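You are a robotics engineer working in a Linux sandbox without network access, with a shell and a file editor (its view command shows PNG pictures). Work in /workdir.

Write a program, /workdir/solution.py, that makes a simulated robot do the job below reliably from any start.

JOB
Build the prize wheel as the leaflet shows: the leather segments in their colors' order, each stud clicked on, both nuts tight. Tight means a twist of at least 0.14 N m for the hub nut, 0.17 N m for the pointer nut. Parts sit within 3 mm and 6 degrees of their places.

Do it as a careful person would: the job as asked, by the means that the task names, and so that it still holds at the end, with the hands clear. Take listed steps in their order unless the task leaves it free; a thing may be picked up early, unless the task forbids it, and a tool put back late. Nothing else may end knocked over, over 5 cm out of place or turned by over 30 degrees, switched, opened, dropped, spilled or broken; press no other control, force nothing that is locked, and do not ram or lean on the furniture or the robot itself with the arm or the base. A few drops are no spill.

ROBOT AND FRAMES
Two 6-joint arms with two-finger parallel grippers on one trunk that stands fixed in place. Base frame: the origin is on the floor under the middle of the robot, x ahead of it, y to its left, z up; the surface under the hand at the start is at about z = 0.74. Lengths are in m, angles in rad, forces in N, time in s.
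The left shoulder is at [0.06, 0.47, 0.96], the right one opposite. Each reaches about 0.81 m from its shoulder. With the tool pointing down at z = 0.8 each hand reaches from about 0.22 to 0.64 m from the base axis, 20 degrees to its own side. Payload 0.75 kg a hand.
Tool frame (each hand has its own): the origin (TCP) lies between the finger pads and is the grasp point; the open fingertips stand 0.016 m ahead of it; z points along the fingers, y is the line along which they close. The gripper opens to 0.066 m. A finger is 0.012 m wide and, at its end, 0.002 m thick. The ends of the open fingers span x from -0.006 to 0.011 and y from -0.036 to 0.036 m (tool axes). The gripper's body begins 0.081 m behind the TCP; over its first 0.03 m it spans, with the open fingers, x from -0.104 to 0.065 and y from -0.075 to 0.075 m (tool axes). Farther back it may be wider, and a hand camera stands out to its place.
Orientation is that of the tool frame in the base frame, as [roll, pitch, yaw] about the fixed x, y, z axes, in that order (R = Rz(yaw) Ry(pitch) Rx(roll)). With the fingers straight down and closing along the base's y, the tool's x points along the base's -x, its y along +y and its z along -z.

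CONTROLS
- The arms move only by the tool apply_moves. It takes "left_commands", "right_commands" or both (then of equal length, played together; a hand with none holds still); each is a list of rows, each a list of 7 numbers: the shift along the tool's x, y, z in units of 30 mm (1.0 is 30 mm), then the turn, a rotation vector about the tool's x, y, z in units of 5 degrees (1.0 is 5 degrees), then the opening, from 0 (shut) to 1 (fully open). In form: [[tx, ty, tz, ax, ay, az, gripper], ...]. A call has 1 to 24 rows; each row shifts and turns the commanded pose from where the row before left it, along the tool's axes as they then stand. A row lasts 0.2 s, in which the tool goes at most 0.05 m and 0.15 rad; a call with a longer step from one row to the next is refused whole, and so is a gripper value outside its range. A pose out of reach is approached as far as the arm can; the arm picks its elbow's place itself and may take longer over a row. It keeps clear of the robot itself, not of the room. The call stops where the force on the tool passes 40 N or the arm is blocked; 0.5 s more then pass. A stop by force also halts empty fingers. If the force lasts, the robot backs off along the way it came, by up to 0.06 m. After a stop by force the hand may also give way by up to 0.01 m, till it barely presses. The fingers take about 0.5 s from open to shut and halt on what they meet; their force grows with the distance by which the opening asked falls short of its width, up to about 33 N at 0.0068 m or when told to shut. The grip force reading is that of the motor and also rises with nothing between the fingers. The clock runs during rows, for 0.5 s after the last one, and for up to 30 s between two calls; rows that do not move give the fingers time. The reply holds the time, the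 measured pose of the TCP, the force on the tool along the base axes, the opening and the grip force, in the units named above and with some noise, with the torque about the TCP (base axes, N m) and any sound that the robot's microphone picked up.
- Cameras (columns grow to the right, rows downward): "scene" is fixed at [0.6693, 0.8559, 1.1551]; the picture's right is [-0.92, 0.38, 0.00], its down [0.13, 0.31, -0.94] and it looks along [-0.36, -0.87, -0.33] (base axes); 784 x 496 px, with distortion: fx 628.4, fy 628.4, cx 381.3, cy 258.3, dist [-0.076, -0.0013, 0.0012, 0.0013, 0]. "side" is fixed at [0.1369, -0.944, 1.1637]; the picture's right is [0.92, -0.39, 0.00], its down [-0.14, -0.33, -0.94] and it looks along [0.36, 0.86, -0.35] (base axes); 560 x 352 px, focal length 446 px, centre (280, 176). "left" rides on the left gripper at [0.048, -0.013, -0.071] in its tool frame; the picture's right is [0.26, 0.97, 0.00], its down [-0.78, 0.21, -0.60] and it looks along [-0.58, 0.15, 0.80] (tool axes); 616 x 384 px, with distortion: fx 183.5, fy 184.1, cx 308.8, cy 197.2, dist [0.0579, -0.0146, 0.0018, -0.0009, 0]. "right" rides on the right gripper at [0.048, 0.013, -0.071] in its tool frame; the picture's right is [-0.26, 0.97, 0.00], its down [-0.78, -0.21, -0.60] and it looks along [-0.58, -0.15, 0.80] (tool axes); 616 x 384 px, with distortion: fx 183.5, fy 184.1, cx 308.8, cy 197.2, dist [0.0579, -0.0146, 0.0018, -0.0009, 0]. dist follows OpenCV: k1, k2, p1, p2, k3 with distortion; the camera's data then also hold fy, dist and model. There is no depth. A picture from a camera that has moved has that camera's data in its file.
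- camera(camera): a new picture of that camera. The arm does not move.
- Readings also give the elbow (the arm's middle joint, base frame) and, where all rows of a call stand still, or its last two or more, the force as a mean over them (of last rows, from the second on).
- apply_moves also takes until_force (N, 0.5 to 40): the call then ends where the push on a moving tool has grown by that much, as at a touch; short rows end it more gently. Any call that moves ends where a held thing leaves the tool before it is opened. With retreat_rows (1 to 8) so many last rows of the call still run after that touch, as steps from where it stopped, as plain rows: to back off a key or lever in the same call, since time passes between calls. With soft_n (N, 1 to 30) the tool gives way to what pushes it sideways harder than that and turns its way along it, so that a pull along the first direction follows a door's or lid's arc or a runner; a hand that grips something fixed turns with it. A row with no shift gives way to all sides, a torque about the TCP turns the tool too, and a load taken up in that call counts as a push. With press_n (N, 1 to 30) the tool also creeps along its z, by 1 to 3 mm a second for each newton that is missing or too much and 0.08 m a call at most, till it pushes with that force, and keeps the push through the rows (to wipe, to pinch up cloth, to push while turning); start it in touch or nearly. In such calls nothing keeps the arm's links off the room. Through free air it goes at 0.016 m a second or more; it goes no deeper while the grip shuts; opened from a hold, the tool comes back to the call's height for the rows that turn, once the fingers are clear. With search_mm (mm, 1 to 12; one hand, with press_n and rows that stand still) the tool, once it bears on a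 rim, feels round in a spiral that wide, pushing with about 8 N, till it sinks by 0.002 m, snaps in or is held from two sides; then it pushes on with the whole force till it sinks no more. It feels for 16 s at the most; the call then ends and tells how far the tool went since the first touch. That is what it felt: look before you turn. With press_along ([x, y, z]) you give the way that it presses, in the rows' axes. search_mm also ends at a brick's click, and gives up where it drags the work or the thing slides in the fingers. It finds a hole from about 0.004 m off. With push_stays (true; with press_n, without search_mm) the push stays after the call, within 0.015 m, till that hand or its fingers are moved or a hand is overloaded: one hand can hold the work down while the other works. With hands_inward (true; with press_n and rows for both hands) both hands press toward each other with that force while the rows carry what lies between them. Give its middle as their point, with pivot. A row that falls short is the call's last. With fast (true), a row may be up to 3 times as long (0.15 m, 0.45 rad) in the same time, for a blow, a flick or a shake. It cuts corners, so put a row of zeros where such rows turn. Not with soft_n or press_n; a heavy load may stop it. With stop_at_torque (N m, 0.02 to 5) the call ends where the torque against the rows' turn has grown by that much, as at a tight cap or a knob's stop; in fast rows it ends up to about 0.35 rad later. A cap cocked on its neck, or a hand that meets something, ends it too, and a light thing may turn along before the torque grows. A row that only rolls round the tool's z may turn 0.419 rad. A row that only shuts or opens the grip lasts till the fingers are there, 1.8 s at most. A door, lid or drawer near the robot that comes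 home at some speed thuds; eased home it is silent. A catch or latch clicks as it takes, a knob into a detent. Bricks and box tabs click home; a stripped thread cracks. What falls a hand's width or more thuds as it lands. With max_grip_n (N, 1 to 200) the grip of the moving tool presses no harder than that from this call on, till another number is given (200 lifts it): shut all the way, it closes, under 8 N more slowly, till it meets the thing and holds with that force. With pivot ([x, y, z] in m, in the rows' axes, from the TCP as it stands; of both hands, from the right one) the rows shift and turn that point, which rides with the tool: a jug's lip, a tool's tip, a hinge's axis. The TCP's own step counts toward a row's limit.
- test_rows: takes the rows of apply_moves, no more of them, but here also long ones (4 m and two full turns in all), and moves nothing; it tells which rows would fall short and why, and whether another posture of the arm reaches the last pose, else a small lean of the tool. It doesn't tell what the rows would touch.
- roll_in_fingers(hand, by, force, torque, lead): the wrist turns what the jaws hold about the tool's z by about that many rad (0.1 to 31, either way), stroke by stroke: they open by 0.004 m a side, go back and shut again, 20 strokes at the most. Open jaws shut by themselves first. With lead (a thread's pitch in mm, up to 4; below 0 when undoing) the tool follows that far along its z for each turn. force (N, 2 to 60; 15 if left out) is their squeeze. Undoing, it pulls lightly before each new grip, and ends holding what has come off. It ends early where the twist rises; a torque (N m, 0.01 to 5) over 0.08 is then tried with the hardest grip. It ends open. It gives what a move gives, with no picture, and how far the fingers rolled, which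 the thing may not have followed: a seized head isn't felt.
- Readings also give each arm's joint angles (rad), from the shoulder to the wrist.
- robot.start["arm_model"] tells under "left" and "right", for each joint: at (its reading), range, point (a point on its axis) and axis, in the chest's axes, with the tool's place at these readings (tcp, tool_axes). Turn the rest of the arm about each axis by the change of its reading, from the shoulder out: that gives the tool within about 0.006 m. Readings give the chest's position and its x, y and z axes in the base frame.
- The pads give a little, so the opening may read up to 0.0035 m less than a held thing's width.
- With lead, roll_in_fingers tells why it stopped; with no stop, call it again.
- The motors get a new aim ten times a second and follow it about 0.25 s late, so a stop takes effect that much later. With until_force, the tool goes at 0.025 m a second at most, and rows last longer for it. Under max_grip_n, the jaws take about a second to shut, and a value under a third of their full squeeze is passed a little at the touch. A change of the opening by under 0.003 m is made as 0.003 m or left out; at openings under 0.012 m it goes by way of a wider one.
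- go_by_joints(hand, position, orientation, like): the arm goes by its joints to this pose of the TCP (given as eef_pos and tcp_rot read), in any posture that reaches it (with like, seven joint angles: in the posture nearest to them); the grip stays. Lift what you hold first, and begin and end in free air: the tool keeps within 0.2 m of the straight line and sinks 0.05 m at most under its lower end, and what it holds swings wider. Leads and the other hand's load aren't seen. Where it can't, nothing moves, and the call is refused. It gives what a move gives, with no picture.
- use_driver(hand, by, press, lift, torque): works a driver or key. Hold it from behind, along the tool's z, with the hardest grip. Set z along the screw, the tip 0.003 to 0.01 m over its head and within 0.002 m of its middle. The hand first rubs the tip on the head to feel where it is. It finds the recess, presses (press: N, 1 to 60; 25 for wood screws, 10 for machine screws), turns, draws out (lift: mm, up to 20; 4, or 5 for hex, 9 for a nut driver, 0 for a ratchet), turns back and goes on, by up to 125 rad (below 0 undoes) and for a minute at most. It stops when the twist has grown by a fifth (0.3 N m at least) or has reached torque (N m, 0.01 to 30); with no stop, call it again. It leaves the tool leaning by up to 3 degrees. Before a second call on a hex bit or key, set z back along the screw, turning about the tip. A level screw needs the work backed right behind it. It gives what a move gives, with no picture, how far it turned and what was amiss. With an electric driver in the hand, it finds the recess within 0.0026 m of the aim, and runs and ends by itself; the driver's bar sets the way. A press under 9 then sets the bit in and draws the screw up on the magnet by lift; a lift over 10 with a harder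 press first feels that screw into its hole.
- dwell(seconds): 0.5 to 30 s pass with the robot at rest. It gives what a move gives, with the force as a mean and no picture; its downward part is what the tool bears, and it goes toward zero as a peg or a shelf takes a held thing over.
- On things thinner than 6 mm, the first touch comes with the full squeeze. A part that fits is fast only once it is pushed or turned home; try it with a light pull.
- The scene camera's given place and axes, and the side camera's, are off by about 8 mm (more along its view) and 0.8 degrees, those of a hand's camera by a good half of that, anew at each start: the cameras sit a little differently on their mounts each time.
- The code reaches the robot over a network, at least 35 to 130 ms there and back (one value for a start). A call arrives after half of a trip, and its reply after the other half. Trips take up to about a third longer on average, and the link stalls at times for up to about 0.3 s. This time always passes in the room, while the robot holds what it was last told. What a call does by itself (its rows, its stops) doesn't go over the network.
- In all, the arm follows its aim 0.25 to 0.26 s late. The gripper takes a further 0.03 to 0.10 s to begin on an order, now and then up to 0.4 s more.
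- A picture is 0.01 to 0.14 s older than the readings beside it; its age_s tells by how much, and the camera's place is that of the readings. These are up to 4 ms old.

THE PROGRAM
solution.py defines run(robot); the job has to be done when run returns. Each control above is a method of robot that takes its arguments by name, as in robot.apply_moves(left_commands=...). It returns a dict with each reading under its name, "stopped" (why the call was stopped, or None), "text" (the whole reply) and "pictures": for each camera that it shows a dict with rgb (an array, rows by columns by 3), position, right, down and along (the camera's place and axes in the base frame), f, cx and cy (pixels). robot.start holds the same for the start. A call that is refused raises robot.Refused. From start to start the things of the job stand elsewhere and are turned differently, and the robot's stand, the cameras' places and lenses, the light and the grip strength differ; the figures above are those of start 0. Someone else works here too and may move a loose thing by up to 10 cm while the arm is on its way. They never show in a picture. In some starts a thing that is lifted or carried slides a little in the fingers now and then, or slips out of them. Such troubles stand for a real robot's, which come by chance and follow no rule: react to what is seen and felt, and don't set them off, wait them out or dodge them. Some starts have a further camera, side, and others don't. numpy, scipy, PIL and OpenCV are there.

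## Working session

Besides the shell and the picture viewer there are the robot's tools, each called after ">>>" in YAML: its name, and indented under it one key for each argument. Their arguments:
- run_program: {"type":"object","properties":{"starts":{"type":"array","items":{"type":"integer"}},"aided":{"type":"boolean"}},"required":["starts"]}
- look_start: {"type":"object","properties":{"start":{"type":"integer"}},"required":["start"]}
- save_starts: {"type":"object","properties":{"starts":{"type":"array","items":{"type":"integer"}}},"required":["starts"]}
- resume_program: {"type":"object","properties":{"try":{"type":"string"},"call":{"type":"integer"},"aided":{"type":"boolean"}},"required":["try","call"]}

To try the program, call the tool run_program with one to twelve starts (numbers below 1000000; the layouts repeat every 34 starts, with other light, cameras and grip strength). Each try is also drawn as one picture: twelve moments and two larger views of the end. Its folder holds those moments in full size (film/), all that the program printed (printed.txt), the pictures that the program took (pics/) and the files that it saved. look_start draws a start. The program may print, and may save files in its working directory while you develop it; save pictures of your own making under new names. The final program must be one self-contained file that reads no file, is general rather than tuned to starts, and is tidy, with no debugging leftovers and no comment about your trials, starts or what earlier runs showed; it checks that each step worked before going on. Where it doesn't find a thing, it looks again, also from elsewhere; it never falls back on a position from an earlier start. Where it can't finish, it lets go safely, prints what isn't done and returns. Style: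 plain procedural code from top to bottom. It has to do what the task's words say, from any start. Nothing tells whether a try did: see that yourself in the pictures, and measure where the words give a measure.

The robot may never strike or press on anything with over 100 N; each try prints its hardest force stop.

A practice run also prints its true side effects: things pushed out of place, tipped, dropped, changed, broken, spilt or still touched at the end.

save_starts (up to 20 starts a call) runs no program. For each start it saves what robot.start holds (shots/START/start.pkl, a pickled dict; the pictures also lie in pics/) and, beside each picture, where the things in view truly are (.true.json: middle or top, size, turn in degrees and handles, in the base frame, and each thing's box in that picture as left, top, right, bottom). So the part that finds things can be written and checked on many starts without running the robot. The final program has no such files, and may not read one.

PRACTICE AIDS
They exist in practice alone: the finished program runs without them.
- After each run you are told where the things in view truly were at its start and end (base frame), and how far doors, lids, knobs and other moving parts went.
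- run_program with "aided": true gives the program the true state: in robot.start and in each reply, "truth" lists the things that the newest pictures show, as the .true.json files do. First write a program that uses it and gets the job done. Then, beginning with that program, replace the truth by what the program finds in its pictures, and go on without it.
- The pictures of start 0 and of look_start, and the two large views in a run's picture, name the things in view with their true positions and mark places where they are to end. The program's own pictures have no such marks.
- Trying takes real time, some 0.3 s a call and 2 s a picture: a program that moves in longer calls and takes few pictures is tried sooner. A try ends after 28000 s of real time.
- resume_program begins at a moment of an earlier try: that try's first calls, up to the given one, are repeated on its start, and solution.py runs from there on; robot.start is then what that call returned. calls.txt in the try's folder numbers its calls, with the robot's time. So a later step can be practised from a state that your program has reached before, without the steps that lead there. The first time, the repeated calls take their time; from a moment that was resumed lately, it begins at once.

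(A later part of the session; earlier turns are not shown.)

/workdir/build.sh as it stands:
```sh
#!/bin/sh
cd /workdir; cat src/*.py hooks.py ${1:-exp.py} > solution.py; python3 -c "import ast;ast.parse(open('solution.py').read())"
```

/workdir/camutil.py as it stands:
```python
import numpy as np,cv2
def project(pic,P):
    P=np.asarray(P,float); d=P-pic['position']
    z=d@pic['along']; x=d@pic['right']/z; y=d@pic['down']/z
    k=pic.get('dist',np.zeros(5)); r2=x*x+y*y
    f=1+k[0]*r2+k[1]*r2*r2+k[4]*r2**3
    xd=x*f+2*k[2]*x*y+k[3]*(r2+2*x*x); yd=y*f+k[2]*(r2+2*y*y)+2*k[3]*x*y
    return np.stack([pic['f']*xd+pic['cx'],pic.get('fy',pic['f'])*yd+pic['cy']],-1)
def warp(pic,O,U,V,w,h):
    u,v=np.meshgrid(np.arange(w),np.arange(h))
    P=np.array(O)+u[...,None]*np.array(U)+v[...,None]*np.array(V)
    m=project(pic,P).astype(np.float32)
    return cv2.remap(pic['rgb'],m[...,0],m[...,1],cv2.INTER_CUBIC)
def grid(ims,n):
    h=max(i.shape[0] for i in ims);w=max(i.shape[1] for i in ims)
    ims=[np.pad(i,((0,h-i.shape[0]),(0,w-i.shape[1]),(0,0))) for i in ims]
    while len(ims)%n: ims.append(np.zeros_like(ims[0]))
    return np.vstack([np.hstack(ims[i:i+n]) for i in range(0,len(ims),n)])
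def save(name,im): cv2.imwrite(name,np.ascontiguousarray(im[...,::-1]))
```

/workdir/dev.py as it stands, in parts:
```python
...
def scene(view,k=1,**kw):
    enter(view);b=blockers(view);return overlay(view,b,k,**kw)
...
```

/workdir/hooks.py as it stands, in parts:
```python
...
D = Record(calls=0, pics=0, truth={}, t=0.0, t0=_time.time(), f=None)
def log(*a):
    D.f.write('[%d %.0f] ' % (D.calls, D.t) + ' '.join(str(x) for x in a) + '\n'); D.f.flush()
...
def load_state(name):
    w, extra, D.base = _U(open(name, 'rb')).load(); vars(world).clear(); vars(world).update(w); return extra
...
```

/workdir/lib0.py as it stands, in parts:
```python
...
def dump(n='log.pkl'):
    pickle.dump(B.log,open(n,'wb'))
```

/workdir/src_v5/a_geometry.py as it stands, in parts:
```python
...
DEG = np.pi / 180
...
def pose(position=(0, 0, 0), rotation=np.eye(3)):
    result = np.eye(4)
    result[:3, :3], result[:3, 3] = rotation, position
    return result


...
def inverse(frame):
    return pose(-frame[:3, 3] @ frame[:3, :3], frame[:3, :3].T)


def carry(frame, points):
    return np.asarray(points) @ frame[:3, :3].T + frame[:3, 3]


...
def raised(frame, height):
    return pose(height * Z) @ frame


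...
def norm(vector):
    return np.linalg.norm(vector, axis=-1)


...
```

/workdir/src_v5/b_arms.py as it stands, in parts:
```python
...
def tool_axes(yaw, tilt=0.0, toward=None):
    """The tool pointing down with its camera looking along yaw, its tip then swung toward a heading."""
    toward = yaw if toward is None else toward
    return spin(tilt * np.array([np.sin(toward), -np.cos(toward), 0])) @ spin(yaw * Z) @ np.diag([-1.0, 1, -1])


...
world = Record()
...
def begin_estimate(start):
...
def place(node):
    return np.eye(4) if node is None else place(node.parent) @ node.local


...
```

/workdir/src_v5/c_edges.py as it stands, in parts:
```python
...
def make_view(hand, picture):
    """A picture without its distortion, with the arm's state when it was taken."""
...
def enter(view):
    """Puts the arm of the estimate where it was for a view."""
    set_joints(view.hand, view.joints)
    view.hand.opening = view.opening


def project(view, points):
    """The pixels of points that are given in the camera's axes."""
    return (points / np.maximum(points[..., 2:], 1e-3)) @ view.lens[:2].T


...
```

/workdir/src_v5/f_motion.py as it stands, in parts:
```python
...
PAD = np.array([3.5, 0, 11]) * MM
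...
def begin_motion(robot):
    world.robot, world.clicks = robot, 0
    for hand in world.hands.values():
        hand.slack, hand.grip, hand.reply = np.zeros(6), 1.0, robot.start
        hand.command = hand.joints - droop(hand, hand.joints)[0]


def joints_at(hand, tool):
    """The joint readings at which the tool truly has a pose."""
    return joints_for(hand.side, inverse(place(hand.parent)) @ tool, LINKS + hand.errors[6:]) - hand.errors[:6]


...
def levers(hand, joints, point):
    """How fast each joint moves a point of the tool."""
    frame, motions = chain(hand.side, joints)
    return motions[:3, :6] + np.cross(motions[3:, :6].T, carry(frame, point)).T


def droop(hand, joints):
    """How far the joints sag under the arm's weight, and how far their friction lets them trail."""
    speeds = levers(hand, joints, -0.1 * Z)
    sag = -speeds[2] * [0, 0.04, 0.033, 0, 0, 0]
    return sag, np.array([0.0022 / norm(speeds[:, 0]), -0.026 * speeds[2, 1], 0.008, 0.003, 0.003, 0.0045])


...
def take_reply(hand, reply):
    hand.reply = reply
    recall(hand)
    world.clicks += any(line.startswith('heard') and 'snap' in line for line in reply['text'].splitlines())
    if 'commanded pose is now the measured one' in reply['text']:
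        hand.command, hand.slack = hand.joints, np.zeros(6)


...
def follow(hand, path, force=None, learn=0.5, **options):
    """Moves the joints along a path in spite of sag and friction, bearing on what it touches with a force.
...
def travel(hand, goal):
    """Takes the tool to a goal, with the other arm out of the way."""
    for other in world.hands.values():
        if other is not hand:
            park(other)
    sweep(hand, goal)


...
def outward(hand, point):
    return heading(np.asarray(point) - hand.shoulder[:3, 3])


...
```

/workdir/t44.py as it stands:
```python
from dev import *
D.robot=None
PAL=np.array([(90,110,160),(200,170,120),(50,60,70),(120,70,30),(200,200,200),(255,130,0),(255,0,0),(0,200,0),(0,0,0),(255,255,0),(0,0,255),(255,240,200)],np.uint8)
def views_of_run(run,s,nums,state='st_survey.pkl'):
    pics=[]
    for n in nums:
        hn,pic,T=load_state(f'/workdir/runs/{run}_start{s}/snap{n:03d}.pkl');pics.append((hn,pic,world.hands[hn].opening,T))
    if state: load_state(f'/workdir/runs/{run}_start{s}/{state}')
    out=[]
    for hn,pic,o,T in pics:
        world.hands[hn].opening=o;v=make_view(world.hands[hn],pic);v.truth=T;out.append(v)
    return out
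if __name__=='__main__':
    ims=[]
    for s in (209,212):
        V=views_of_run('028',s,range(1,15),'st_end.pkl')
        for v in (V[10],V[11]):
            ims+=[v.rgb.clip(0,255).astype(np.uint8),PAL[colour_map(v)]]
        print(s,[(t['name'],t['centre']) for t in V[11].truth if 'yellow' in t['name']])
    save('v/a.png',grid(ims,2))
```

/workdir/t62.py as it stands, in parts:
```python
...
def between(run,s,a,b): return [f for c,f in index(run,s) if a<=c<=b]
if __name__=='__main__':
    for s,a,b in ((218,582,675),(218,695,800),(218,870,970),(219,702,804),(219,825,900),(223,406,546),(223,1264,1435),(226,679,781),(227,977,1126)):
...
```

```bash
cd /workdir && rng(){ awk -v a=$2 -v b=$3 -F'[][ ]' '$2>=a && $2<=b' runs/031_start$1/log.txt | grep -v "poise" | cut -c1-150; }; rng 223 730 775; echo; rng 225 1236 1275; echo; rng 227 1030 1085
```

```text
[731 1271] grasp stud 4 [-0.6 -0.5 -0.9  0.1  0.1 -0.1]
[734 1272] look stud4+94
[734 1272] held 0.0143 [-0.2 -0.2  0.1  0.2 -0.1  0.4]
[734 1272] STATE stud 4_held call 734
[736 1277] look stud4+88 plin+84 disc+75 blue?91 crea+64 red+86 gree+91 blac+79 yell?86
[741 1286] look stud4+73 plin+81 disc+67 blue?91 crea+69 red+76 gree+87 blac+78 yell?86
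[741 1286] ready [-0.2  0.5 11.7  0.1  0.1 -0. ]
[742 1288] touch [-0.3 -0.4  4.7  0.3 -0.1 -0.1]
[743 1289] bear [-0.2 -0.   0.8  0.2 -0.1 -0.2]
[744 1289] lower [-0.6 -1.1  0.6 -0.   0.  -0.1] [0.3 0.5 5.1]
[745 1289] look stud4+60 plin+78 disc+60 blue?91 crea+55 red?76 gree+63 blac+80 yell?86
[745 1289] check [ 2.4  2.1  3.2 -0.5  0.3 -0.2]
[751 1299] look stud4+57 plin+80 disc+71 blue?91 crea+65 red+71 gree+91 blac+76 yell?86
[757 1311] look stud4+51 plin+74 disc+65 blue?91 crea+67 red?71 gree+86 blac+81 yell?86
[759 1316] ready [-0.2  0.8 13.9  0.4  0.  -0.2]
[760 1317] touch [ 1.4  1.9  8.9  0.6 -0.5 -0.3]
[764 1322] look stud4+75 plin+74 disc+65 blue?91 crea+70 red?71 gree+81 blac+69 yell?86
[764 1322] ready [-0.5  0.4 13.2 -0.3  0.3 -0.4]
[765 1324] touch [ 0.6  1.1  9.5  0.1 -0.3 -0.5]
[772 1334] look stud4+55 plin+76 disc+63 blue?91 crea+67 red?71 gree+82 blac+65 yell?86
[775 1339] look stud4+54 plin+76 disc+57 blue?91 crea+64 red?71 gree+71 blac+84 yell?86

[1238 2298] look stud4+93 plin+60 disc+55 blue+73 crea+79 red+79 gree+89 blac?60 yell?62
[1243 2310] ready [ 3.  -2.5 16.3 -0.4 -0.7  0.1]
[1244 2312] touch [ 3.1 -1.3  6.3 -0.5 -0.8  0.4]
[1251 2324] look stud4+84 plin+96 disc+55 blue?73 crea+74 red+69 gree+85 blac?60 yell?62
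[1254 2329] look stud4+86 plin+98 disc+46 blue+81 crea+72 red+78 gree+57 blac?60 yell?62
[1255 2333] ready [ 0.1  0.3 11.5 -0.1  0.1 -0. ]
[1256 2334] touch [ 0.7  0.1  8.1 -0.2 -0.1 -0. ]
[1263 2346] look stud4+86 plin+95 disc+55 blue?81 crea+79 red+78 gree+60 blac?60 yell?62
[1267 2354] look stud4+85 plin+96 disc+58 blue?81 crea+80 red+81 gree+59 blac?60 yell?62
[1267 2354] ready [-0.9  0.3 11.4 -0.2  0.1  0.2]
[1268 2357] touch [ 0.5  0.5  6.9 -0.3 -0.2  0.3]
[1274 2366] look stud4+82 plin+98 disc+50 blue?81 crea+73 red+85 gree+62 blac?60 yell?62

[1032 1883] ready [-0.5 -1.5 12.6 -0.1 -0.   0.2]
[1033 1885] touch [ 0.9 -3.   7.6 -0.4 -0.4  0.2]
[1038 1892] look stud6+63 plin+88 disc+47 blue?59 crea+81 red+60 gree+81 blac?76 yell?60
[1042 1900] look stud6+83 plin+94 disc+50 blue?59 crea+62 red+81 gree+86 blac?76 yell?60
[1045 1907] ready [-0.2  0.3 12.3  0.   0.1 -0. ]
[1046 1908] touch [ 1.1 -0.1  8.5 -0.2 -0.2 -0.1]
[1053 1919] look stud6+86 plin+93 disc+56 blue?59 crea+84 red+68 gree+81 blac?76 yell?60
[1059 1932] look stud6+76 plin+96 disc+54 blue?59 crea+84 red+73 gree+86 blac?76 yell?60
[1059 1932] ready [-1.   1.5 12.3 -0.1 -0.1 -0.4]
[1060 1935] touch [ 0.8  1.8  8.5 -0.1 -0.4 -0.5]
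[1067 1946] look stud6+82 plin+95 disc+57 blue?59 crea+60 red+80 gree+83 blac?76 yell?60
[1073 1959] look stud6+81 plin+80 disc+59 blue?59 crea+78 red+82 gree+82 blac?76 yell?60
[1073 1959] ready [-0.1 -1.  13.1  0.1 -0.   0.1]
[1074 1962] touch [ 1.8 -1.2  9.  -0.1 -0.5  0. ]
[1080 1972] look stud6+85 plin+84 disc+47 blue?59 crea+86 red+80 gree+86 blac?76 yell?60
```

```bash
cd /workdir && cat > t70.py <<'E'
import re,pickle,numpy as np
np.set_printoptions(precision=1,suppress=True,linewidth=220)
R=pickle.load(open('/tmp/t64.pkl','rb'))
num=lambda l:np.array([float(x) for x in l.split('[')[2].split(']')[0].split()][:3])
H=[];M=[]
for s,k,n,c,a,b in R:
    if k!='stud': continue
    L=[l for l in open(f'runs/031_start{s}/log.txt') if l[0]=='[' and int(l[1:].split()[0])>=c]
    T=[]
    for l in L:
        if 'TROUBLE' in l or 'LEFT' in l: break
        if ' ready ' in l: r=num(l)
        if ' touch ' in l: T.append(np.r_[r,num(l)])
    T=np.array(T)
    for t in T: (H if t[5]<5.3 else M).append(t[3:5]-t[:2])
    if len(T)>5:
        d=T[:,3:5]-T[:,:2];print(s,n,c,'tilt %.0f'%a[0],'drift',d.mean(0),d.std(0),'touch mean',T[:,3:5].mean(0),'sd',T[:,3:5].std(0),'ready z',T[:,2].mean().round(1))
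H=np.array(H);M=np.array(M);print(H.mean(0),H.std(0),M.mean(0),M.std(0))
E
python3 t70.py; cat > t71.py <<'E'
from t62 import *
def show(run,s,a,b,half=60,k=3,step=1):
    ims=[]
    for f in between(run,s,a,b)[::step]:
        hn,pic,T=load_state(f);h=world.hands[hn];v=make_view(h,pic);enter(v)
        u=project(v,carry(inverse(h.camera.local),PAD)).round().astype(int)
        im=scene(v,k,gamma=0.7);im=im[(u[1]-half)*k:(u[1]+half)*k,(u[0]-half)*k:(u[0]+half)*k].copy()
        cv2.putText(im,str(D.base),(4,20),0,0.7,(255,255,255),2);ims.append(im)
    return ims
if __name__=='__main__':
    save('v/a.png',grid(show('031',223,736,765,40,4)[:5]+show('031',225,1230,1268,40,4)[:5],5))
E
python3 t71.py
```

```text
217 stud 6 488 tilt 29 drift [ 0.6 -0.7] [0.4 0.8] touch mean [ 0.4 -0.7] sd [0.8 0.8] ready z 12.5
218 stud 3 582 tilt -10 drift [ 0.1 -1.3] [0.4 0.4] touch mean [-0.3 -0. ] sd [1.  0.6] ready z 11.7
218 stud 3 695 tilt -14 drift [-0.1 -1.1] [0.5 0.6] touch mean [ 0.  -0.2] sd [0.9 1.2] ready z 12.8
218 stud 3 870 tilt -31 drift [-0.1  0.5] [0.5 0.5] touch mean [-0.   0.2] sd [1.1 1.1] ready z 12.6
218 stud 4 1054 tilt -16 drift [ 0.1 -1.3] [0.2 0.7] touch mean [ 0.1 -0.6] sd [0.5 0.9] ready z 12.4
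218 stud 4 1195 tilt -20 drift [-0.4  0.8] [0.4 0.4] touch mean [-0.1  0.2] sd [0.9 1. ] ready z 12.9
219 stud 3 702 tilt -21 drift [ 0.2 -0.8] [0.2 0.3] touch mean [-0.  -0.2] sd [1.2 1.1] ready z 12.2
219 stud 3 825 tilt -25 drift [0.4 0.6] [0.4 0.3] touch mean [0.2 0.4] sd [1.1 1. ] ready z 13.0
220 stud 3 563 tilt -4 drift [ 0.3 -0.8] [0.4 0.5] touch mean [-0.3 -0.2] sd [1.3 1. ] ready z 13.2
223 stud 4 734 tilt -12 drift [1.1 0.9] [0.6 0.8] touch mean [1.3 0.3] sd [1.2 1.1] ready z 12.8
223 stud 4 905 tilt -14 drift [0.7 1.1] [0.4 0.6] touch mean [0.3 0.9] sd [0.6 1. ] ready z 12.1
223 stud 5 1264 tilt -21 drift [0.1 0.7] [0.7 0.5] touch mean [0.2 0.5] sd [0.8 1.4] ready z 12.0
225 stud 4 756 tilt -13 drift [ 0.9 -1.5] [0.6 0.6] touch mean [ 0.8 -1.1] sd [0.7 0.3] ready z 13.7
225 stud 4 888 tilt -12 drift [ 0.9 -1.1] [0.3 0.3] touch mean [ 0.8 -0.8] sd [1.1 0.6] ready z 11.0
225 stud 4 997 tilt -15 drift [ 0.6 -0.9] [0.5 0.3] touch mean [ 0.3 -0.5] sd [0.8 0.7] ready z 12.6
225 stud 4 1208 tilt 1 drift [ 1.4 -0.3] [0.8 0.7] touch mean [ 1.3 -0.8] sd [0.8 0.7] ready z 12.8
225 stud 4 1399 tilt 1 drift [ 0.7 -0.5] [0.7 0.6] touch mean [ 0.3 -0.2] sd [1.1 1.3] ready z 12.3
226 stud 5 679 tilt -15 drift [ 1.1 -1.1] [0.3 0.3] touch mean [ 0.4 -0.2] sd [0.6 0.8] ready z 13.1
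227 stud 6 977 tilt 1 drift [ 0.9 -0.2] [0.7 0.8] touch mean [ 0.6 -0.2] sd [0.7 1.2] ready z 12.8
227 stud 6 1148 tilt -1 drift [ 0.7 -0.5] [0.8 0.7] touch mean [ 0.  -0.3] sd [1.  1.2] ready z 12.0
[0. 0.] [0.4 0.6] [ 0.5 -0.3] [0.7 1. ]
```

View /workdir/v/a.png

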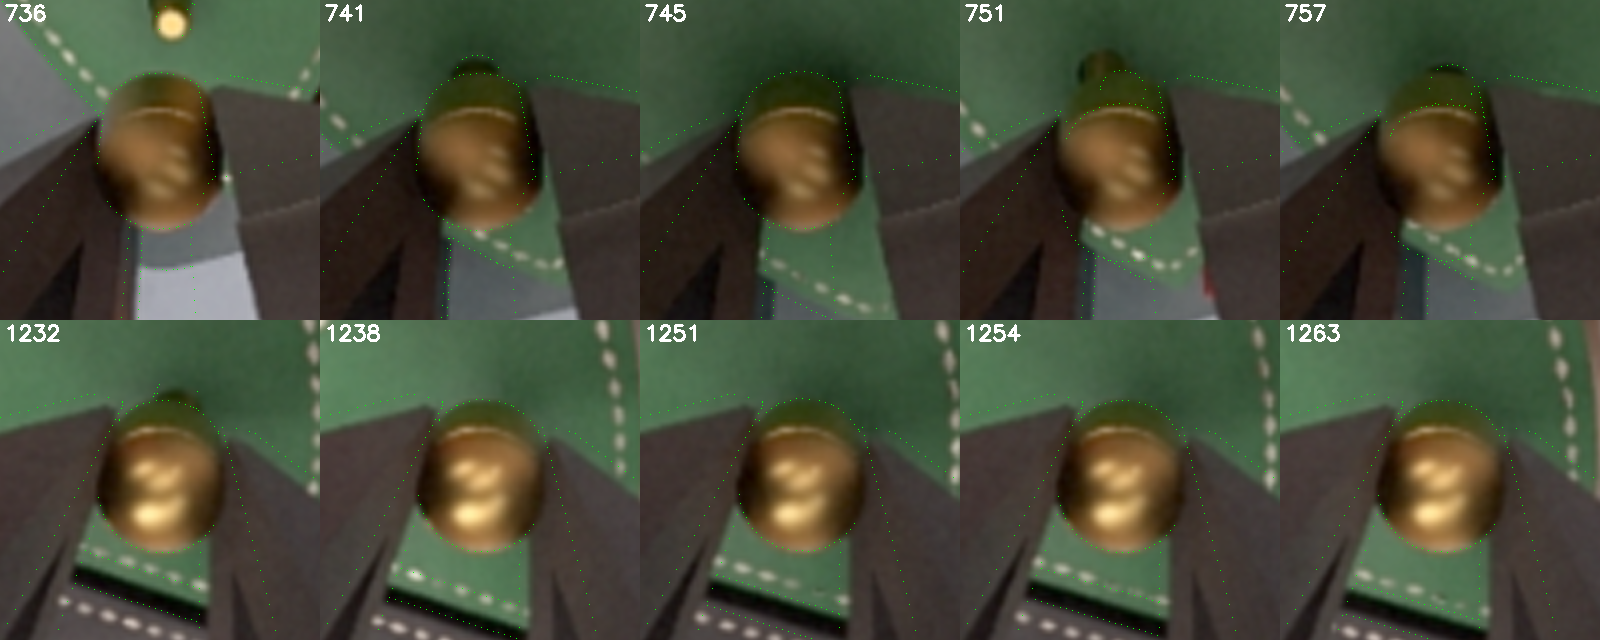

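```bash
cd /workdir && for s in 223 225; do grep -n -B9 "in the way" runs/031_start$s/log.txt | cut -c1-140 | head -44; done
```

```text
964-[1028 1772] poise [-1.1  0.3 -0.2]
965-[1029 1774] poise [-1.   0.3 -2.8]
966-[1030 1776] poise [ 1.5 -0.8 -3.1]
967-[1031 1778] poise [0.1 1.7 2.8]
968-[1031 1778] ready [-1.1  1.2 15.5 -0.1  0.1 -0. ]
969-[1032 1779] touch [ 0.1  2.3  9.3  0.1 -0.2 -0.1]
970-[1034 1782] poise [ 0.1 -0.3  1.2]
971-[1035 1782] look stud4+57 plin+70 disc+62 blue?70 crea+70 red+78 gree+69 blac+67 yell?86
972-[1036 1785] poise [ 3.2 -0.7  8.2]
973:[1036 1785] TROUBLE something is in the way of the right hand
52-[69 151] poise [-0.3  1.8 -0.2]
53-[70 153] poise [-1.1  2.5 -4.6]
54-[71 155] poise [ 1.3 -1.1  2.4]
55-[72 155] look bush+91 plin+99
56-[73 158] poise [ 1.6 -2.   4. ]
57-[74 160] poise [-1.1  1.  -5. ]
58-[75 162] poise [-0.5 -0.5 -1.5]
59-[76 164] poise [-0.7 -0.  -5.6]
60-[77 166] poise [ 1.7 -1.5  9.8]
61:[77 166] TROUBLE something is in the way of the left hand
--
427-[482 814] look yell+86 plin+69 disc+62 blue?74 crea?88 red+60 gree+81 blac+71
428-[483 817] poise [-1.2 -0.3 -1.2]
429-[484 819] poise [-0.3 -1.6  0.2]
430-[485 821] poise [ 2.2 -1.2  0. ]
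431-[486 823] poise [-2.7 -0.5 -0.8]
432-[487 825] poise [-0.4  2.1 -4.1]
433-[487 825] ready [-0.7  2.6 22.6  0.3 -0.1  0.4]
434-[488 826] touch [-0.7  2.8 21.7  0.3 -0.1  0.2]
435-[490 829] poise [ 5.  -1.1  7. ]
436:[490 829] TROUBLE something is in the way of the right hand
--
784-[861 1545] poise [ 2.2 -2.8  4.7]
785-[862 1545] look stud4+91 plin?85 disc+51 blue?55 crea?64 red+58 gree+56 blac+74 yell+75
786-[863 1548] poise [ 0.7  1.7 -2.1]
787-[864 1550] poise [ 2.1  1.3 -4.9]
788-[865 1552] poise [-1.9 -0.5  0.7]
789-[866 1554] poise [ 0.2 -0.9 -0. ]
790-[867 1554] look stud4+92 plin?85 disc+59 blue?55 crea?64 red+60 gree+67 blac+77 yell+79
791-[868 1557] poise [ 0.1  0.7 -4.2]
792-[869 1560] poise [-2.7  0.6  7.5]
793:[869 1560] TROUBLE something is in the way of the left hand
--
883-[968 1765] poise [-1.   2.1  0.8]
884-[969 1767] poise [-1.1  1.6 -1.6]
885-[970 1769] poise [ 2.2 -0.5  0.6]
886-[971 1771] poise [ 1.2  0.7 -0.1]
887-[972 1773] poise [ 1.5 -0.5 -4.7]
888-[972 1773] ready [ 1.2  0.2  8.1 -0.1 -0.   0.3]
889-[973 1774] touch [ 1.9 -0.4  7.4 -0.2 -0.1  0.3]
890-[975 1778] poise [-1.3 -1.5 -0.2]
891-[976 1780] poise [ 0.  -1.8  8.2]
892:[976 1780] TROUBLE something is in the way of the left hand
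```

```bash
cd /workdir && rng(){ awk -v a=$2 -v b=$3 -F'[][ ]' '$2>=a && $2<=b' runs/031_start$1/log.txt | cut -c1-260; }; rng 218 1770 1850 | grep -v "poise\|track" | head -70; echo; rng 217 755 775;  echo; rng 223 1875 1885; echo;  rng 223 2120 2130
```

```text
[1771 3254] look poin+93 mat+93
[1773 3256] put down [ 0.2  1.3 -0.5  0.  -0.  -0. ]
[1777 3259] look poin+88
[1777 3259] PLAN pointer nut ('right', 0, 0, np.float64(0.0))
[1780 3269] look poin+86 mat+96
[1782 3271] look poin+84
[1786 3279] grasp pointer nut [ 1.1  0.3  0.9  0.1  0.4 -0.1]
[1789 3281] look poin+83
[1789 3281] held 0.0229 [ 0.6  1.1  1.3 -0.1 -0.3 -0.2]
[1789 3281] STATE pointer nut_held call 1789
[1792 3288] look poin+80 plin+83 disc?72 blue+84 crea?68 red?64 gree?76 blac?94 yell?81 cove+84
[1798 3299] look poin+77 plin+90 disc?72 blue+77 crea?68 red?64 gree?76 blac?94 yell?81 cove+85
[1798 3299] ready [ 0.1 -0.3 11.6  0.  -0.1  0.1]
[1799 3301] touch [-0.7  0.3  6.3 -0.2  0.1  0.2]
[1802 3312] pull 1.6899899687661257 [-14.3  -8.4 -13.9]
[1812 3335] look poin+77 plin+90 disc?72 blue+69 crea?68 red?64 gree?76 blac?94 yell?81 cove+79
[1817 3344] look poin+82 plin+77 disc?72 blue+62 crea?68 red?64 gree?76 blac?94 yell?81 cove+79
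[1821 3352] ready [ 0.6 -0.2 12.4 -0.1 -0.1 -0.1]
[1822 3354] touch [ 2.5  0.3  8.9  0.2 -0.8 -0.2]
[1824 3363]    REPLY apply_moves {} ['stops so far: 1, the hardest at 40 N', 'stopped in row 15 (right hand): the force on the tool passed its limit at 40 N (the readings are from after the stop); the commanded pose is now the measured one']
[1824 3363] TROUBLE the right arm was stopped in row 15 (right hand): the force on the tool passed its limit at 40 N (the readings are from after the stop); the commanded pose is now the measured one
[1825 3364]    REPLY apply_moves {} ['stops so far: 1, the hardest at 40 N']
[1826 3365]    REPLY apply_moves {} ['stops so far: 1, the hardest at 40 N']
[1827 3367]    REPLY apply_moves {} ['stops so far: 1, the hardest at 40 N', 'stopped in row 3 (right hand): the held thing left the tool; the commanded pose is now the measured one']
[1827 3367] TROUBLE the right arm was stopped in row 3 (right hand): the held thing left the tool; the commanded pose is now the measured one
[1828 3367]    REPLY apply_moves {} ['stops so far: 1, the hardest at 40 N']
[1829 3368]    REPLY apply_moves {'max_grip_n': 200} ['stops so far: 1, the hardest at 40 N']
[1830 3370]    REPLY apply_moves {} ['stops so far: 1, the hardest at 40 N']
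[1831 3370] look mat+99 plin+83 disc+57 blue+61 crea+70 red+72 gree?76 blac?94 yell+74 cove+63
[1832 3376]    REPLY apply_moves {} ['stops so far: 1, the hardest at 40 N']
[1833 3376] look mat+97 plin+75 disc+50 blue?61 crea+58 red+65 gree+88 blac?94 yell?74 cove?63
[1834 3381]    REPLY apply_moves {} ['stops so far: 1, the hardest at 40 N']
[1835 3381] look mat+94 plin+86 disc+65 blue+77 crea?58 red?65 gree?88 blac?94 yell?74 cove+77
[1835 3381] match pointer nut 0.24 lean 90 [-6.   2.   4.5]
[1836 3389]    REPLY apply_moves {} ['stops so far: 1, the hardest at 40 N']
[1837 3392]    REPLY apply_moves {} ['stops so far: 1, the hardest at 40 N']
[1838 3392] look mat+99
[1839 3397]    REPLY apply_moves {} ['stops so far: 1, the hardest at 40 N']
[1840 3397] look mat+98
[1841 3402]    REPLY apply_moves {} ['stops so far: 1, the hardest at 40 N']
[1842 3402] look mat+100
[1842 3402] spots pointer nut []
[1843 3410]    REPLY apply_moves {} ['stops so far: 1, the hardest at 40 N']
[1844 3413]    REPLY apply_moves {} ['stops so far: 1, the hardest at 40 N']
[1845 3413] look mat+100 plin+96 disc+69 blue+76 crea+87 red+72 gree+72 blac+73 yell+55 cove+62
[1846 3418]    REPLY apply_moves {} ['stops so far: 1, the hardest at 40 N']
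[1847 3418] look mat+94 plin+89 disc+70 blue+81 crea+85 red+71 gree+84 blac+82 yell+62 cove+59
[1848 3423]    REPLY apply_moves {} ['stops so far: 1, the hardest at 40 N']
[1849 3423] look mat+100 plin+87 disc+71 blue+82 crea+80 red+91 gree+80 blac+87 yell+78 cove+58
[1849 3423] spots pointer nut [0.28 0.25 0.24 0.23 0.23 0.21 0.2 ]
[1850 3431]    REPLY apply_moves {} ['stops so far: 1, the hardest at 40 N']

[755 1369] look plin?85 disc+73 blue+85 crea+83 red+88 gree+76 blac+73 yell+89 cove+82 hub+77
[756 1372] poise [-0.4  1.5  0.3]
[757 1374] poise [1.  0.2 0.1]
[758 1376] poise [-0.8  0.1 -0.8]
[759 1378] regrip [-0.6 -0.1 80.4] [-1.4  0.4  1.7 -0.3 -0.2  0.1] 0.0291 12.2 0.17
[761 1395] stroke False 0.83 0.0795758110404724 0.05 [ 0.9 -4.1  1.6] 0.0067
[762 1396]    REPLY apply_moves {} ['stopped in row 1 (right hand): the held thing left the tool; the commanded pose is now the measured one']
[762 1396] TROUBLE the right arm was stopped in row 1 (right hand): the held thing left the tool; the commanded pose is now the measured one
[766 1401] look plin+68 disc+57 blue+81 crea+89 red+81 gree+91 blac+75 yell+72 cove+60 hub+71
[766 1401] LEFT hub nut [-0.4  0.  -1.5  0.1 -0.3  0. ] T:[ -3.  -0. -21.] y-38 t0 z[0.812, 0.83]
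[767 1407] STATE hub nut_on call 767
[771 1414] look plin?68 disc+73 blue+83 crea+79 red+76 gree+73 blac+73 yell+71 cove+89 hub+82
[772 1417] poise [-0.1 -0.3  0.3]
[773 1418] regrip [-0.7 -0.2 79.6] [-0.8  0.4  1.3  0.2 -0.1  0. ] 0.0286 12.3 0.15
[774 1420]    REPLY apply_moves {'stop_at_torque': 0.06} ['stopped in row 3 (right hand): the torque grew by the amount asked; the commanded pose is now the measured one']
[774 1420] stroke True 0.04 0.07957158348344724 -0.28 [-0.2 -0.2  0.4] 0.0286

[1875 3510] look arro+89
[1876 3512] poise [3.5 1.1 1.6]
[1877 3514] poise [-0.6  0.5 -0.1]
[1878 3515] grasp arrow [ 1.2  0.7 -1.5 -0.2 -0.  -0.1]
[1881 3517] look arro+80
[1881 3517] held 0.0236 [ 0.1 -0.4 -2.  -0.2  1.6  0.1]
[1882 3519]    REPLY apply_moves {} ['stopped in row 1 (left hand): the held thing left the tool; the commanded pose is now the measured one']
[1882 3519] TROUBLE the left arm was stopped in row 1 (left hand): the held thing left the tool; the commanded pose is now the measured one

[2121 4015] look plin+84 disc+77 blue+89 crea+93 red+70 gree?73 blac?84 yell?58 cove+84 poin+74
[2122 4018] poise [ 0.7 -1.5 -1.3]
[2123 4020] poise [ 0.5 -0.5  0.5]
[2124 4022] regrip [125.1   0.1  88.7] [-1.7  0.4  1.  -0.2 -0.3 -0.2] 0.0233 11.4 0.07
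[2126 4039] stroke False 0.83 0.0896 0.07 [-2.5 -3.8 -0.4] 0.0179
[2127 4040]    REPLY apply_moves {} ['stopped in row 1 (right hand): the held thing left the tool; the commanded pose is now the measured one']
[2127 4040] TROUBLE the right arm was stopped in row 1 (right hand): the held thing left the tool; the commanded pose is now the measured one
```

```bash
cd /workdir && grep -h "\] pull" runs/03[01]*/log.txt runs/02[89]*/log.txt | awk '{printf "%.1f %s %s %s %s %s | ", $4,$5,$6,$7,$8,$9} NR%4==0{print ""}'; echo; for s in 216 217 218 219 220 221 222 223 225 226 227; do python3 - <<E
import numpy as np,re
P=[[float(x) for x in l.split('[')[2].split(']')[0].split()] for l in open('/workdir/runs/031_start$s/log.txt') if '] poise' in l]
P=np.array(P);print($s,len(P),np.sqrt((P**2).mean(0)).round(1),np.percentile(np.linalg.norm(P*[1,1,.4],axis=1),[25,50,75,95]).round(1))
E
done
```

```text
0.1 [ -4.5 -2.4 -13.9]  | 0.3 [ -5.1 -2.9 -15. ] | 0.0 [ -3.4 -1. -13.9]  | 0.0 [ -2.2 -1.2 -10.8]  | 
0.1 [ 1.6 -0.3 -11. ] | 1.7 [-14.3 -8.4 -13.9]   | 0.1 [ 1.1 0. -11.8]  | 0.3 [ 4. 1. -11.6]  | 
0.0 [ 5.6 4.2 -10.2]  | 0.1 [ 3.2 2.5 -10.7]  | 0.2 [ -7.8 -4.7 -14.6]  | 0.7 [ -3.6 -1.1 -11.8]  | 
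0.2 [ -8.5 -6.4 -14.5]  | 1.4 [ -8.8 -6.5 -12.2]  | 0.2 [ -0.9 -0.4 -11.9]  | 4.8 [ 2.6 2.1 -4.5]  | 
0.5 [ -5.3 -3.9 -14.5]  | -0.0 [ 0.9 0.7 -10.5]  | 0.3 [-12.2 -7.5 -13.5]   | 0.1 [ -4.2 -1.3 -13.6]  | 
0.2 [ -2.4 -1.1 -13. ] | 0.1 [-1.5 -2. -8.2]   | 0.2 [ -7.3 -4.3 -12.6]  | 0.0 [ -0.8 -0.4 -12.9]  | 
0.0 [ 1.8 0.5 -7.2]  | 0.1 [ -7.3 -4.1 -11.6]  | 0.2 [ -8.3 -5.2 -14.1]  | 2.4 [-0.8 -0.7 -6.2]   | 
-0.1 [ 6.9 3.7 -7.7]  | -0.0 [ 5.2 2.4 -8.7]  | 0.2 [ -5.4 -3.3 -14. ] | 0.2 [ -1.4 -0.6 -12.8]  | 
0.2 [ 2.6 3.4 -6.7]  | 0.4 [-14.2 -6.7 -13.1]   | 0.1 [ -1.4 -3. -12.3]  | 1.0 [-2.6 -3.9 -9.6]   | 
-0.1 [ 3.8 4.2 -6.5]  | -0.1 [-1.2 0.8 -9.4]   | 0.1 [ -7.4 -5.1 -11.5]  | 0.0 [ 5.6 2.5 -8.8]  | 

216 347 [1.  1.  1.7] [0.8 1.2 1.7 2.8]
217 201 [0.9 0.8 1.2] [0.7 1.  1.4 2.4]
218 655 [0.9 0.8 1.3] [0.7 1.  1.4 2.4]
219 486 [0.9 1.  1.5] [0.6 1.  1.6 2.8]
220 460 [0.9 1.  1.5] [0.7 1.1 1.6 2.7]
221 455 [1.2 1.2 1.8] [0.9 1.3 2.  3.4]
222 201 [1.1 1.1 1.4] [0.7 1.  1.6 3. ]
223 808 [1.1 1.2 1.8] [1.  1.4 2.  3.3]
225 959 [1.2 1.2 2.1] [1.  1.5 2.3 3.4]
226 435 [0.8 0.9 1.3] [0.6 0.9 1.3 2.4]
227 708 [1.1 1.2 1.7] [1.  1.5 2.1 3. ]
```

```bash
cd /workdir && cat > t72.py <<'E'
from dev import *
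D.robot=None
load_state('runs/031_start225/st_end.pkl')
ALL={}
for s in range(216,228):
    DR=pickle.load(open(f'runs/031_start{s}/drives.pkl','rb'))
    P={int(l[1:].split()[0]) for l in open(f'runs/031_start{s}/log.txt') if '] poise' in l}
    rows=[]
    for a,b in zip(DR,DR[1:]):
        if a[0] in P and b[0] in P and b[0]==a[0]+1 and a[1]==b[1] and len(b[5])==7:
            h=world.hands[a[1]];lev=norm(levers(h,b[6],PAD).T)
            dc=b[5][-1]-b[4][0];dq=b[6]-a[6]
            ways=np.sign(b[5][-1]-b[5][-2]);back=(b[5][0]-b[4][0])
            rows.append((a[1],dc*lev*1e3*ways,dq*lev*1e3*ways,lev,back*lev*1e3*ways,ways,b[6]))
    ALL[s]=rows
    for hn in('left','right'):
        R=[r for r in rows if r[0]==hn]
        if len(R)<8: continue
        dc=np.array([r[1] for r in R]);dq=np.array([r[2] for r in R])
        print(s,hn[0],len(R),'sd dc',dc.std(0).round(1),'sd resid',(dq-dc).std(0).round(1),'slope',((dc*dq).sum(0)/(dc*dc).sum(0)).round(2))
pickle.dump(ALL,open('/tmp/t72.pkl','wb'))
E
python3 t72.py
```

```text
216 l 94 sd dc [1.  1.9 2.1 0.3 0.9 0. ] sd resid [0.9 2.2 2.8 0.4 1.2 0. ] slope [1.41 1.55 1.58 1.52 1.62 1.74]
216 r 132 sd dc [0.8 1.9 2.6 0.4 1.  0. ] sd resid [0.9 2.5 3.2 0.5 1.2 0. ] slope [1.44 1.81 1.58 1.76 1.45 1.86]
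217 l 28 sd dc [1.2 1.1 1.5 0.4 0.6 0. ] sd resid [0.7 1.5 2.  0.6 0.9 0. ] slope [1.27 1.72 1.26 2.13 1.58 1.83]
217 r 85 sd dc [0.9 1.1 1.5 0.5 0.7 0. ] sd resid [0.7 1.2 1.8 0.5 0.9 0. ] slope [1.19 1.45 1.72 1.66 1.52 1.47]
218 l 165 sd dc [0.7 1.6 2.2 0.4 0.8 0. ] sd resid [0.9 2.2 2.8 0.5 1.1 0. ] slope [1.54 1.65 1.52 1.8  1.64 1.81]
218 r 244 sd dc [0.8 1.2 1.5 0.4 0.7 0. ] sd resid [0.9 1.3 2.  0.6 0.9 0. ] slope [1.42 1.12 1.53 1.77 1.45 1.93]
219 l 127 sd dc [0.8 1.7 1.8 0.5 1.1 0. ] sd resid [0.6 2.1 2.4 0.7 1.3 0. ] slope [1.03 1.55 1.56 1.85 1.7  1.96]
219 r 169 sd dc [0.7 1.5 1.6 0.4 0.9 0. ] sd resid [0.6 1.8 1.8 0.5 1.1 0. ] slope [1.16 1.52 1.59 1.5  1.61 1.59]
220 l 174 sd dc [0.8 1.6 2.5 0.4 1.  0. ] sd resid [0.9 2.3 3.  0.7 1.2 0. ] slope [1.38 1.55 1.5  1.85 1.57 1.78]
220 r 125 sd dc [0.7 1.8 2.2 0.3 0.8 0. ] sd resid [0.7 1.9 2.4 0.5 1.  0. ] slope [1.11 1.39 1.52 1.65 1.5  1.87]
221 l 128 sd dc [1.1 2.1 3.1 0.4 1.1 0. ] sd resid [0.9 2.6 3.2 0.5 1.2 0. ] slope [1.21 1.55 1.5  1.67 1.44 1.5 ]
221 r 185 sd dc [0.9 2.8 3.9 0.5 1.2 0. ] sd resid [1.  3.  3.9 0.5 1.4 0. ] slope [1.38 1.51 1.48 1.46 1.47 1.59]
222 l 22 sd dc [2.1 1.7 3.5 0.4 0.9 0. ] sd resid [0.9 2.3 3.8 0.5 1.2 0. ] slope [1.01 1.5  1.61 1.26 1.77 1.46]
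222 r 94 sd dc [0.9 1.1 1.9 0.5 0.8 0. ] sd resid [0.7 1.6 2.2 0.5 1.1 0. ] slope [1.16 1.49 1.31 1.62 1.39 1.39]
223 l 131 sd dc [0.8 2.5 3.2 0.4 1.2 0. ] sd resid [0.8 3.5 4.  0.6 1.5 0. ] slope [1.05 1.61 1.49 1.57 1.66 1.63]
223 r 444 sd dc [1.  2.  2.8 0.4 1.  0. ] sd resid [1.1 2.3 3.3 0.6 1.2 0. ] slope [1.48 1.44 1.49 1.65 1.5  1.85]
224 l 113 sd dc [1.  2.4 3.2 0.5 1.  0. ] sd resid [1.  2.6 3.4 0.6 1.3 0. ] slope [1.37 1.51 1.53 1.66 1.58 1.78]
225 l 534 sd dc [1.  2.7 3.6 0.5 1.2 0. ] sd resid [1.  3.  3.8 0.6 1.4 0. ] slope [1.32 1.42 1.46 1.69 1.5  1.72]
225 r 155 sd dc [1.3 2.9 3.6 0.4 1.2 0. ] sd resid [1.2 3.7 4.3 0.5 1.4 0. ] slope [1.22 1.48 1.51 1.51 1.47 1.6 ]
226 l 96 sd dc [0.8 1.5 1.5 0.4 0.9 0. ] sd resid [0.7 1.8 2.3 0.5 1.1 0. ] slope [1.06 1.56 1.83 1.68 1.67 1.73]
226 r 150 sd dc [0.8 1.3 1.6 0.4 0.7 0. ] sd resid [0.7 1.8 2.2 0.6 1.  0. ] slope [1.15 1.64 1.7  1.81 1.68 1.79]
227 l 276 sd dc [1.  2.1 2.9 0.4 1.  0. ] sd resid [1.1 2.6 3.4 0.5 1.2 0. ] slope [1.49 1.47 1.51 1.69 1.54 1.67]
227 r 238 sd dc [0.9 2.3 3.3 0.4 1.2 0. ] sd resid [1.  2.7 3.5 0.5 1.4 0. ] slope [1.37 1.49 1.46 1.52 1.55 1.71]
```

```bash
cd /workdir && cat > exp.py <<'E'
def experiment(robot):
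    begin_estimate(robot.start); begin_motion(robot)
    hand = world.hands['left']; out = {}
    for where, (point, tilt) in enumerate((((0.40, -0.05, 0.90), 15), ((0.40, 0.25, 0.88), 0))):
        goal = pose(point, tool_axes(outward(hand, point), tilt * DEG))
        travel(hand, goal)
        joints = joints_at(hand, goal); onward = raised(goal, -0.01)
        ways = np.where(joints_at(hand, onward) - joints < -1e-3, -1, 1)
        run_up = ways * droop(hand, joints)[1] * [1, 0.5, 1, 1, 1, 1]
        log('joints', joints, 'ways', ways, 'run', run_up)
        for name, shares in (('A', (1, 1, 0.99, 0.6, 0.3, 0.1, 0)), ('B', (2.5, 2.5, 2.5, 2, 1.5, 1, 0.6, 0.3, 0)), ('C', (2.5, 2.5, 2, 1.6, 1.3, 1, 0.8, 0.6, 0.45, 0.3, 0.2, 0.1, 0)), ('D', (2, 2, 0))):
            R = []
            for k in range(6):
                follow(hand, [joints - share * run_up for share in shares], learn=0)
                R.append(np.r_[(carry(place(hand), PAD) - carry(goal, PAD)) * 1e3, (hand.joints - joints) * 1e3 * ways])
            R = np.array(R); log(where, name, '\n', R.round(1))
        take_reply(hand, world.robot.dwell(seconds=2)); log('dwell', (carry(place(hand), PAD) - carry(goal, PAD)) * 1e3)
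        take_reply(hand, world.robot.dwell(seconds=2)); log('dwell', (carry(place(hand), PAD) - carry(goal, PAD)) * 1e3)
        log(hand.reply['text'], {k: v for k, v in hand.reply.items() if k.startswith('left')})
E
./build.sh
```

```text
(no output)
```

>>> run_program:
  starts: [225]

```text
start 225: the program ran to its end; ended at 134 s after 55 calls; force stops 0; side effects: none; picture: runs/032_start225/film.png
truly, at the start (base frame, m): wheel plinth middle [0.478, 0.04, 0.8], turned -90.0 degrees; nylon bush middle [0.402, 0.265, 0.76], turned -90.0 degrees; wheel disc middle [0.54, 0.35, 0.769], turned -90.0 degrees; red leather segment middle [0.58, -0.131, 0.759], turned 122.0 degrees; cream leather segment middle [0.528, -0.259, 0.759], turned -156.0 degrees; blue leather segment middle [0.481, -0.145, 0.759], turned 0.0 degrees; yellow leather segment middle [0.513, -0.369, 0.759], turned 110.0 degrees; black leather segment middle [0.64, -0.295, 0.759], turned 31.0 degrees; green leather segment middle [0.338, -0.155, 0.759], turned 22.0 degrees; hub cover middle [0.48, 0.198, 0.761], turned -90.0 degrees; pointer post middle [0.408, 0.198, 0.782], turned -90.0 degrees; pointer arrow middle [0.574, 0.199, 0.757], turned -46.0 degrees; dome stud middle [0.307, 0.257, 0.747], turned -90.0 degrees; dome stud middle [0.414, 0.468, 0.747], turned -25.0 degrees; dome stud middle [0.453, 0.487, 0.748], turned 82.0 degrees; dome stud middle [0.327, 0.311, 0.759], turned -128.0 degrees
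truly, at the end (base frame, m): wheel plinth middle [0.478, 0.04, 0.8], turned -90.0 degrees; nylon bush middle [0.402, 0.265, 0.76], turned -90.0 degrees; wheel disc middle [0.54, 0.35, 0.769], turned -90.0 degrees; red leather segment middle [0.58, -0.131, 0.759], turned 122.0 degrees; cream leather segment middle [0.528, -0.259, 0.759], turned -156.0 degrees; blue leather segment middle [0.481, -0.145, 0.759], turned 0.0 degrees; yellow leather segment middle [0.513, -0.369, 0.759], turned 110.0 degrees; black leather segment middle [0.64, -0.295, 0.759], turned 31.0 degrees; green leather segment middle [0.338, -0.155, 0.759], turned 22.0 degrees; hub cover middle [0.48, 0.198, 0.761], turned -90.0 degrees; pointer post middle [0.408, 0.198, 0.782], turned -90.0 degrees; pointer arrow middle [0.574, 0.199, 0.757], turned -46.0 degrees; dome stud middle [0.307, 0.257, 0.747], turned -90.0 degrees; dome stud middle [0.414, 0.468, 0.747], turned -25.0 degrees; dome stud middle [0.453, 0.487, 0.748], turned 82.0 degrees; dome stud middle [0.327, 0.311, 0.759], turned -128.0 degrees
calls 55 pics 0 real 69
```

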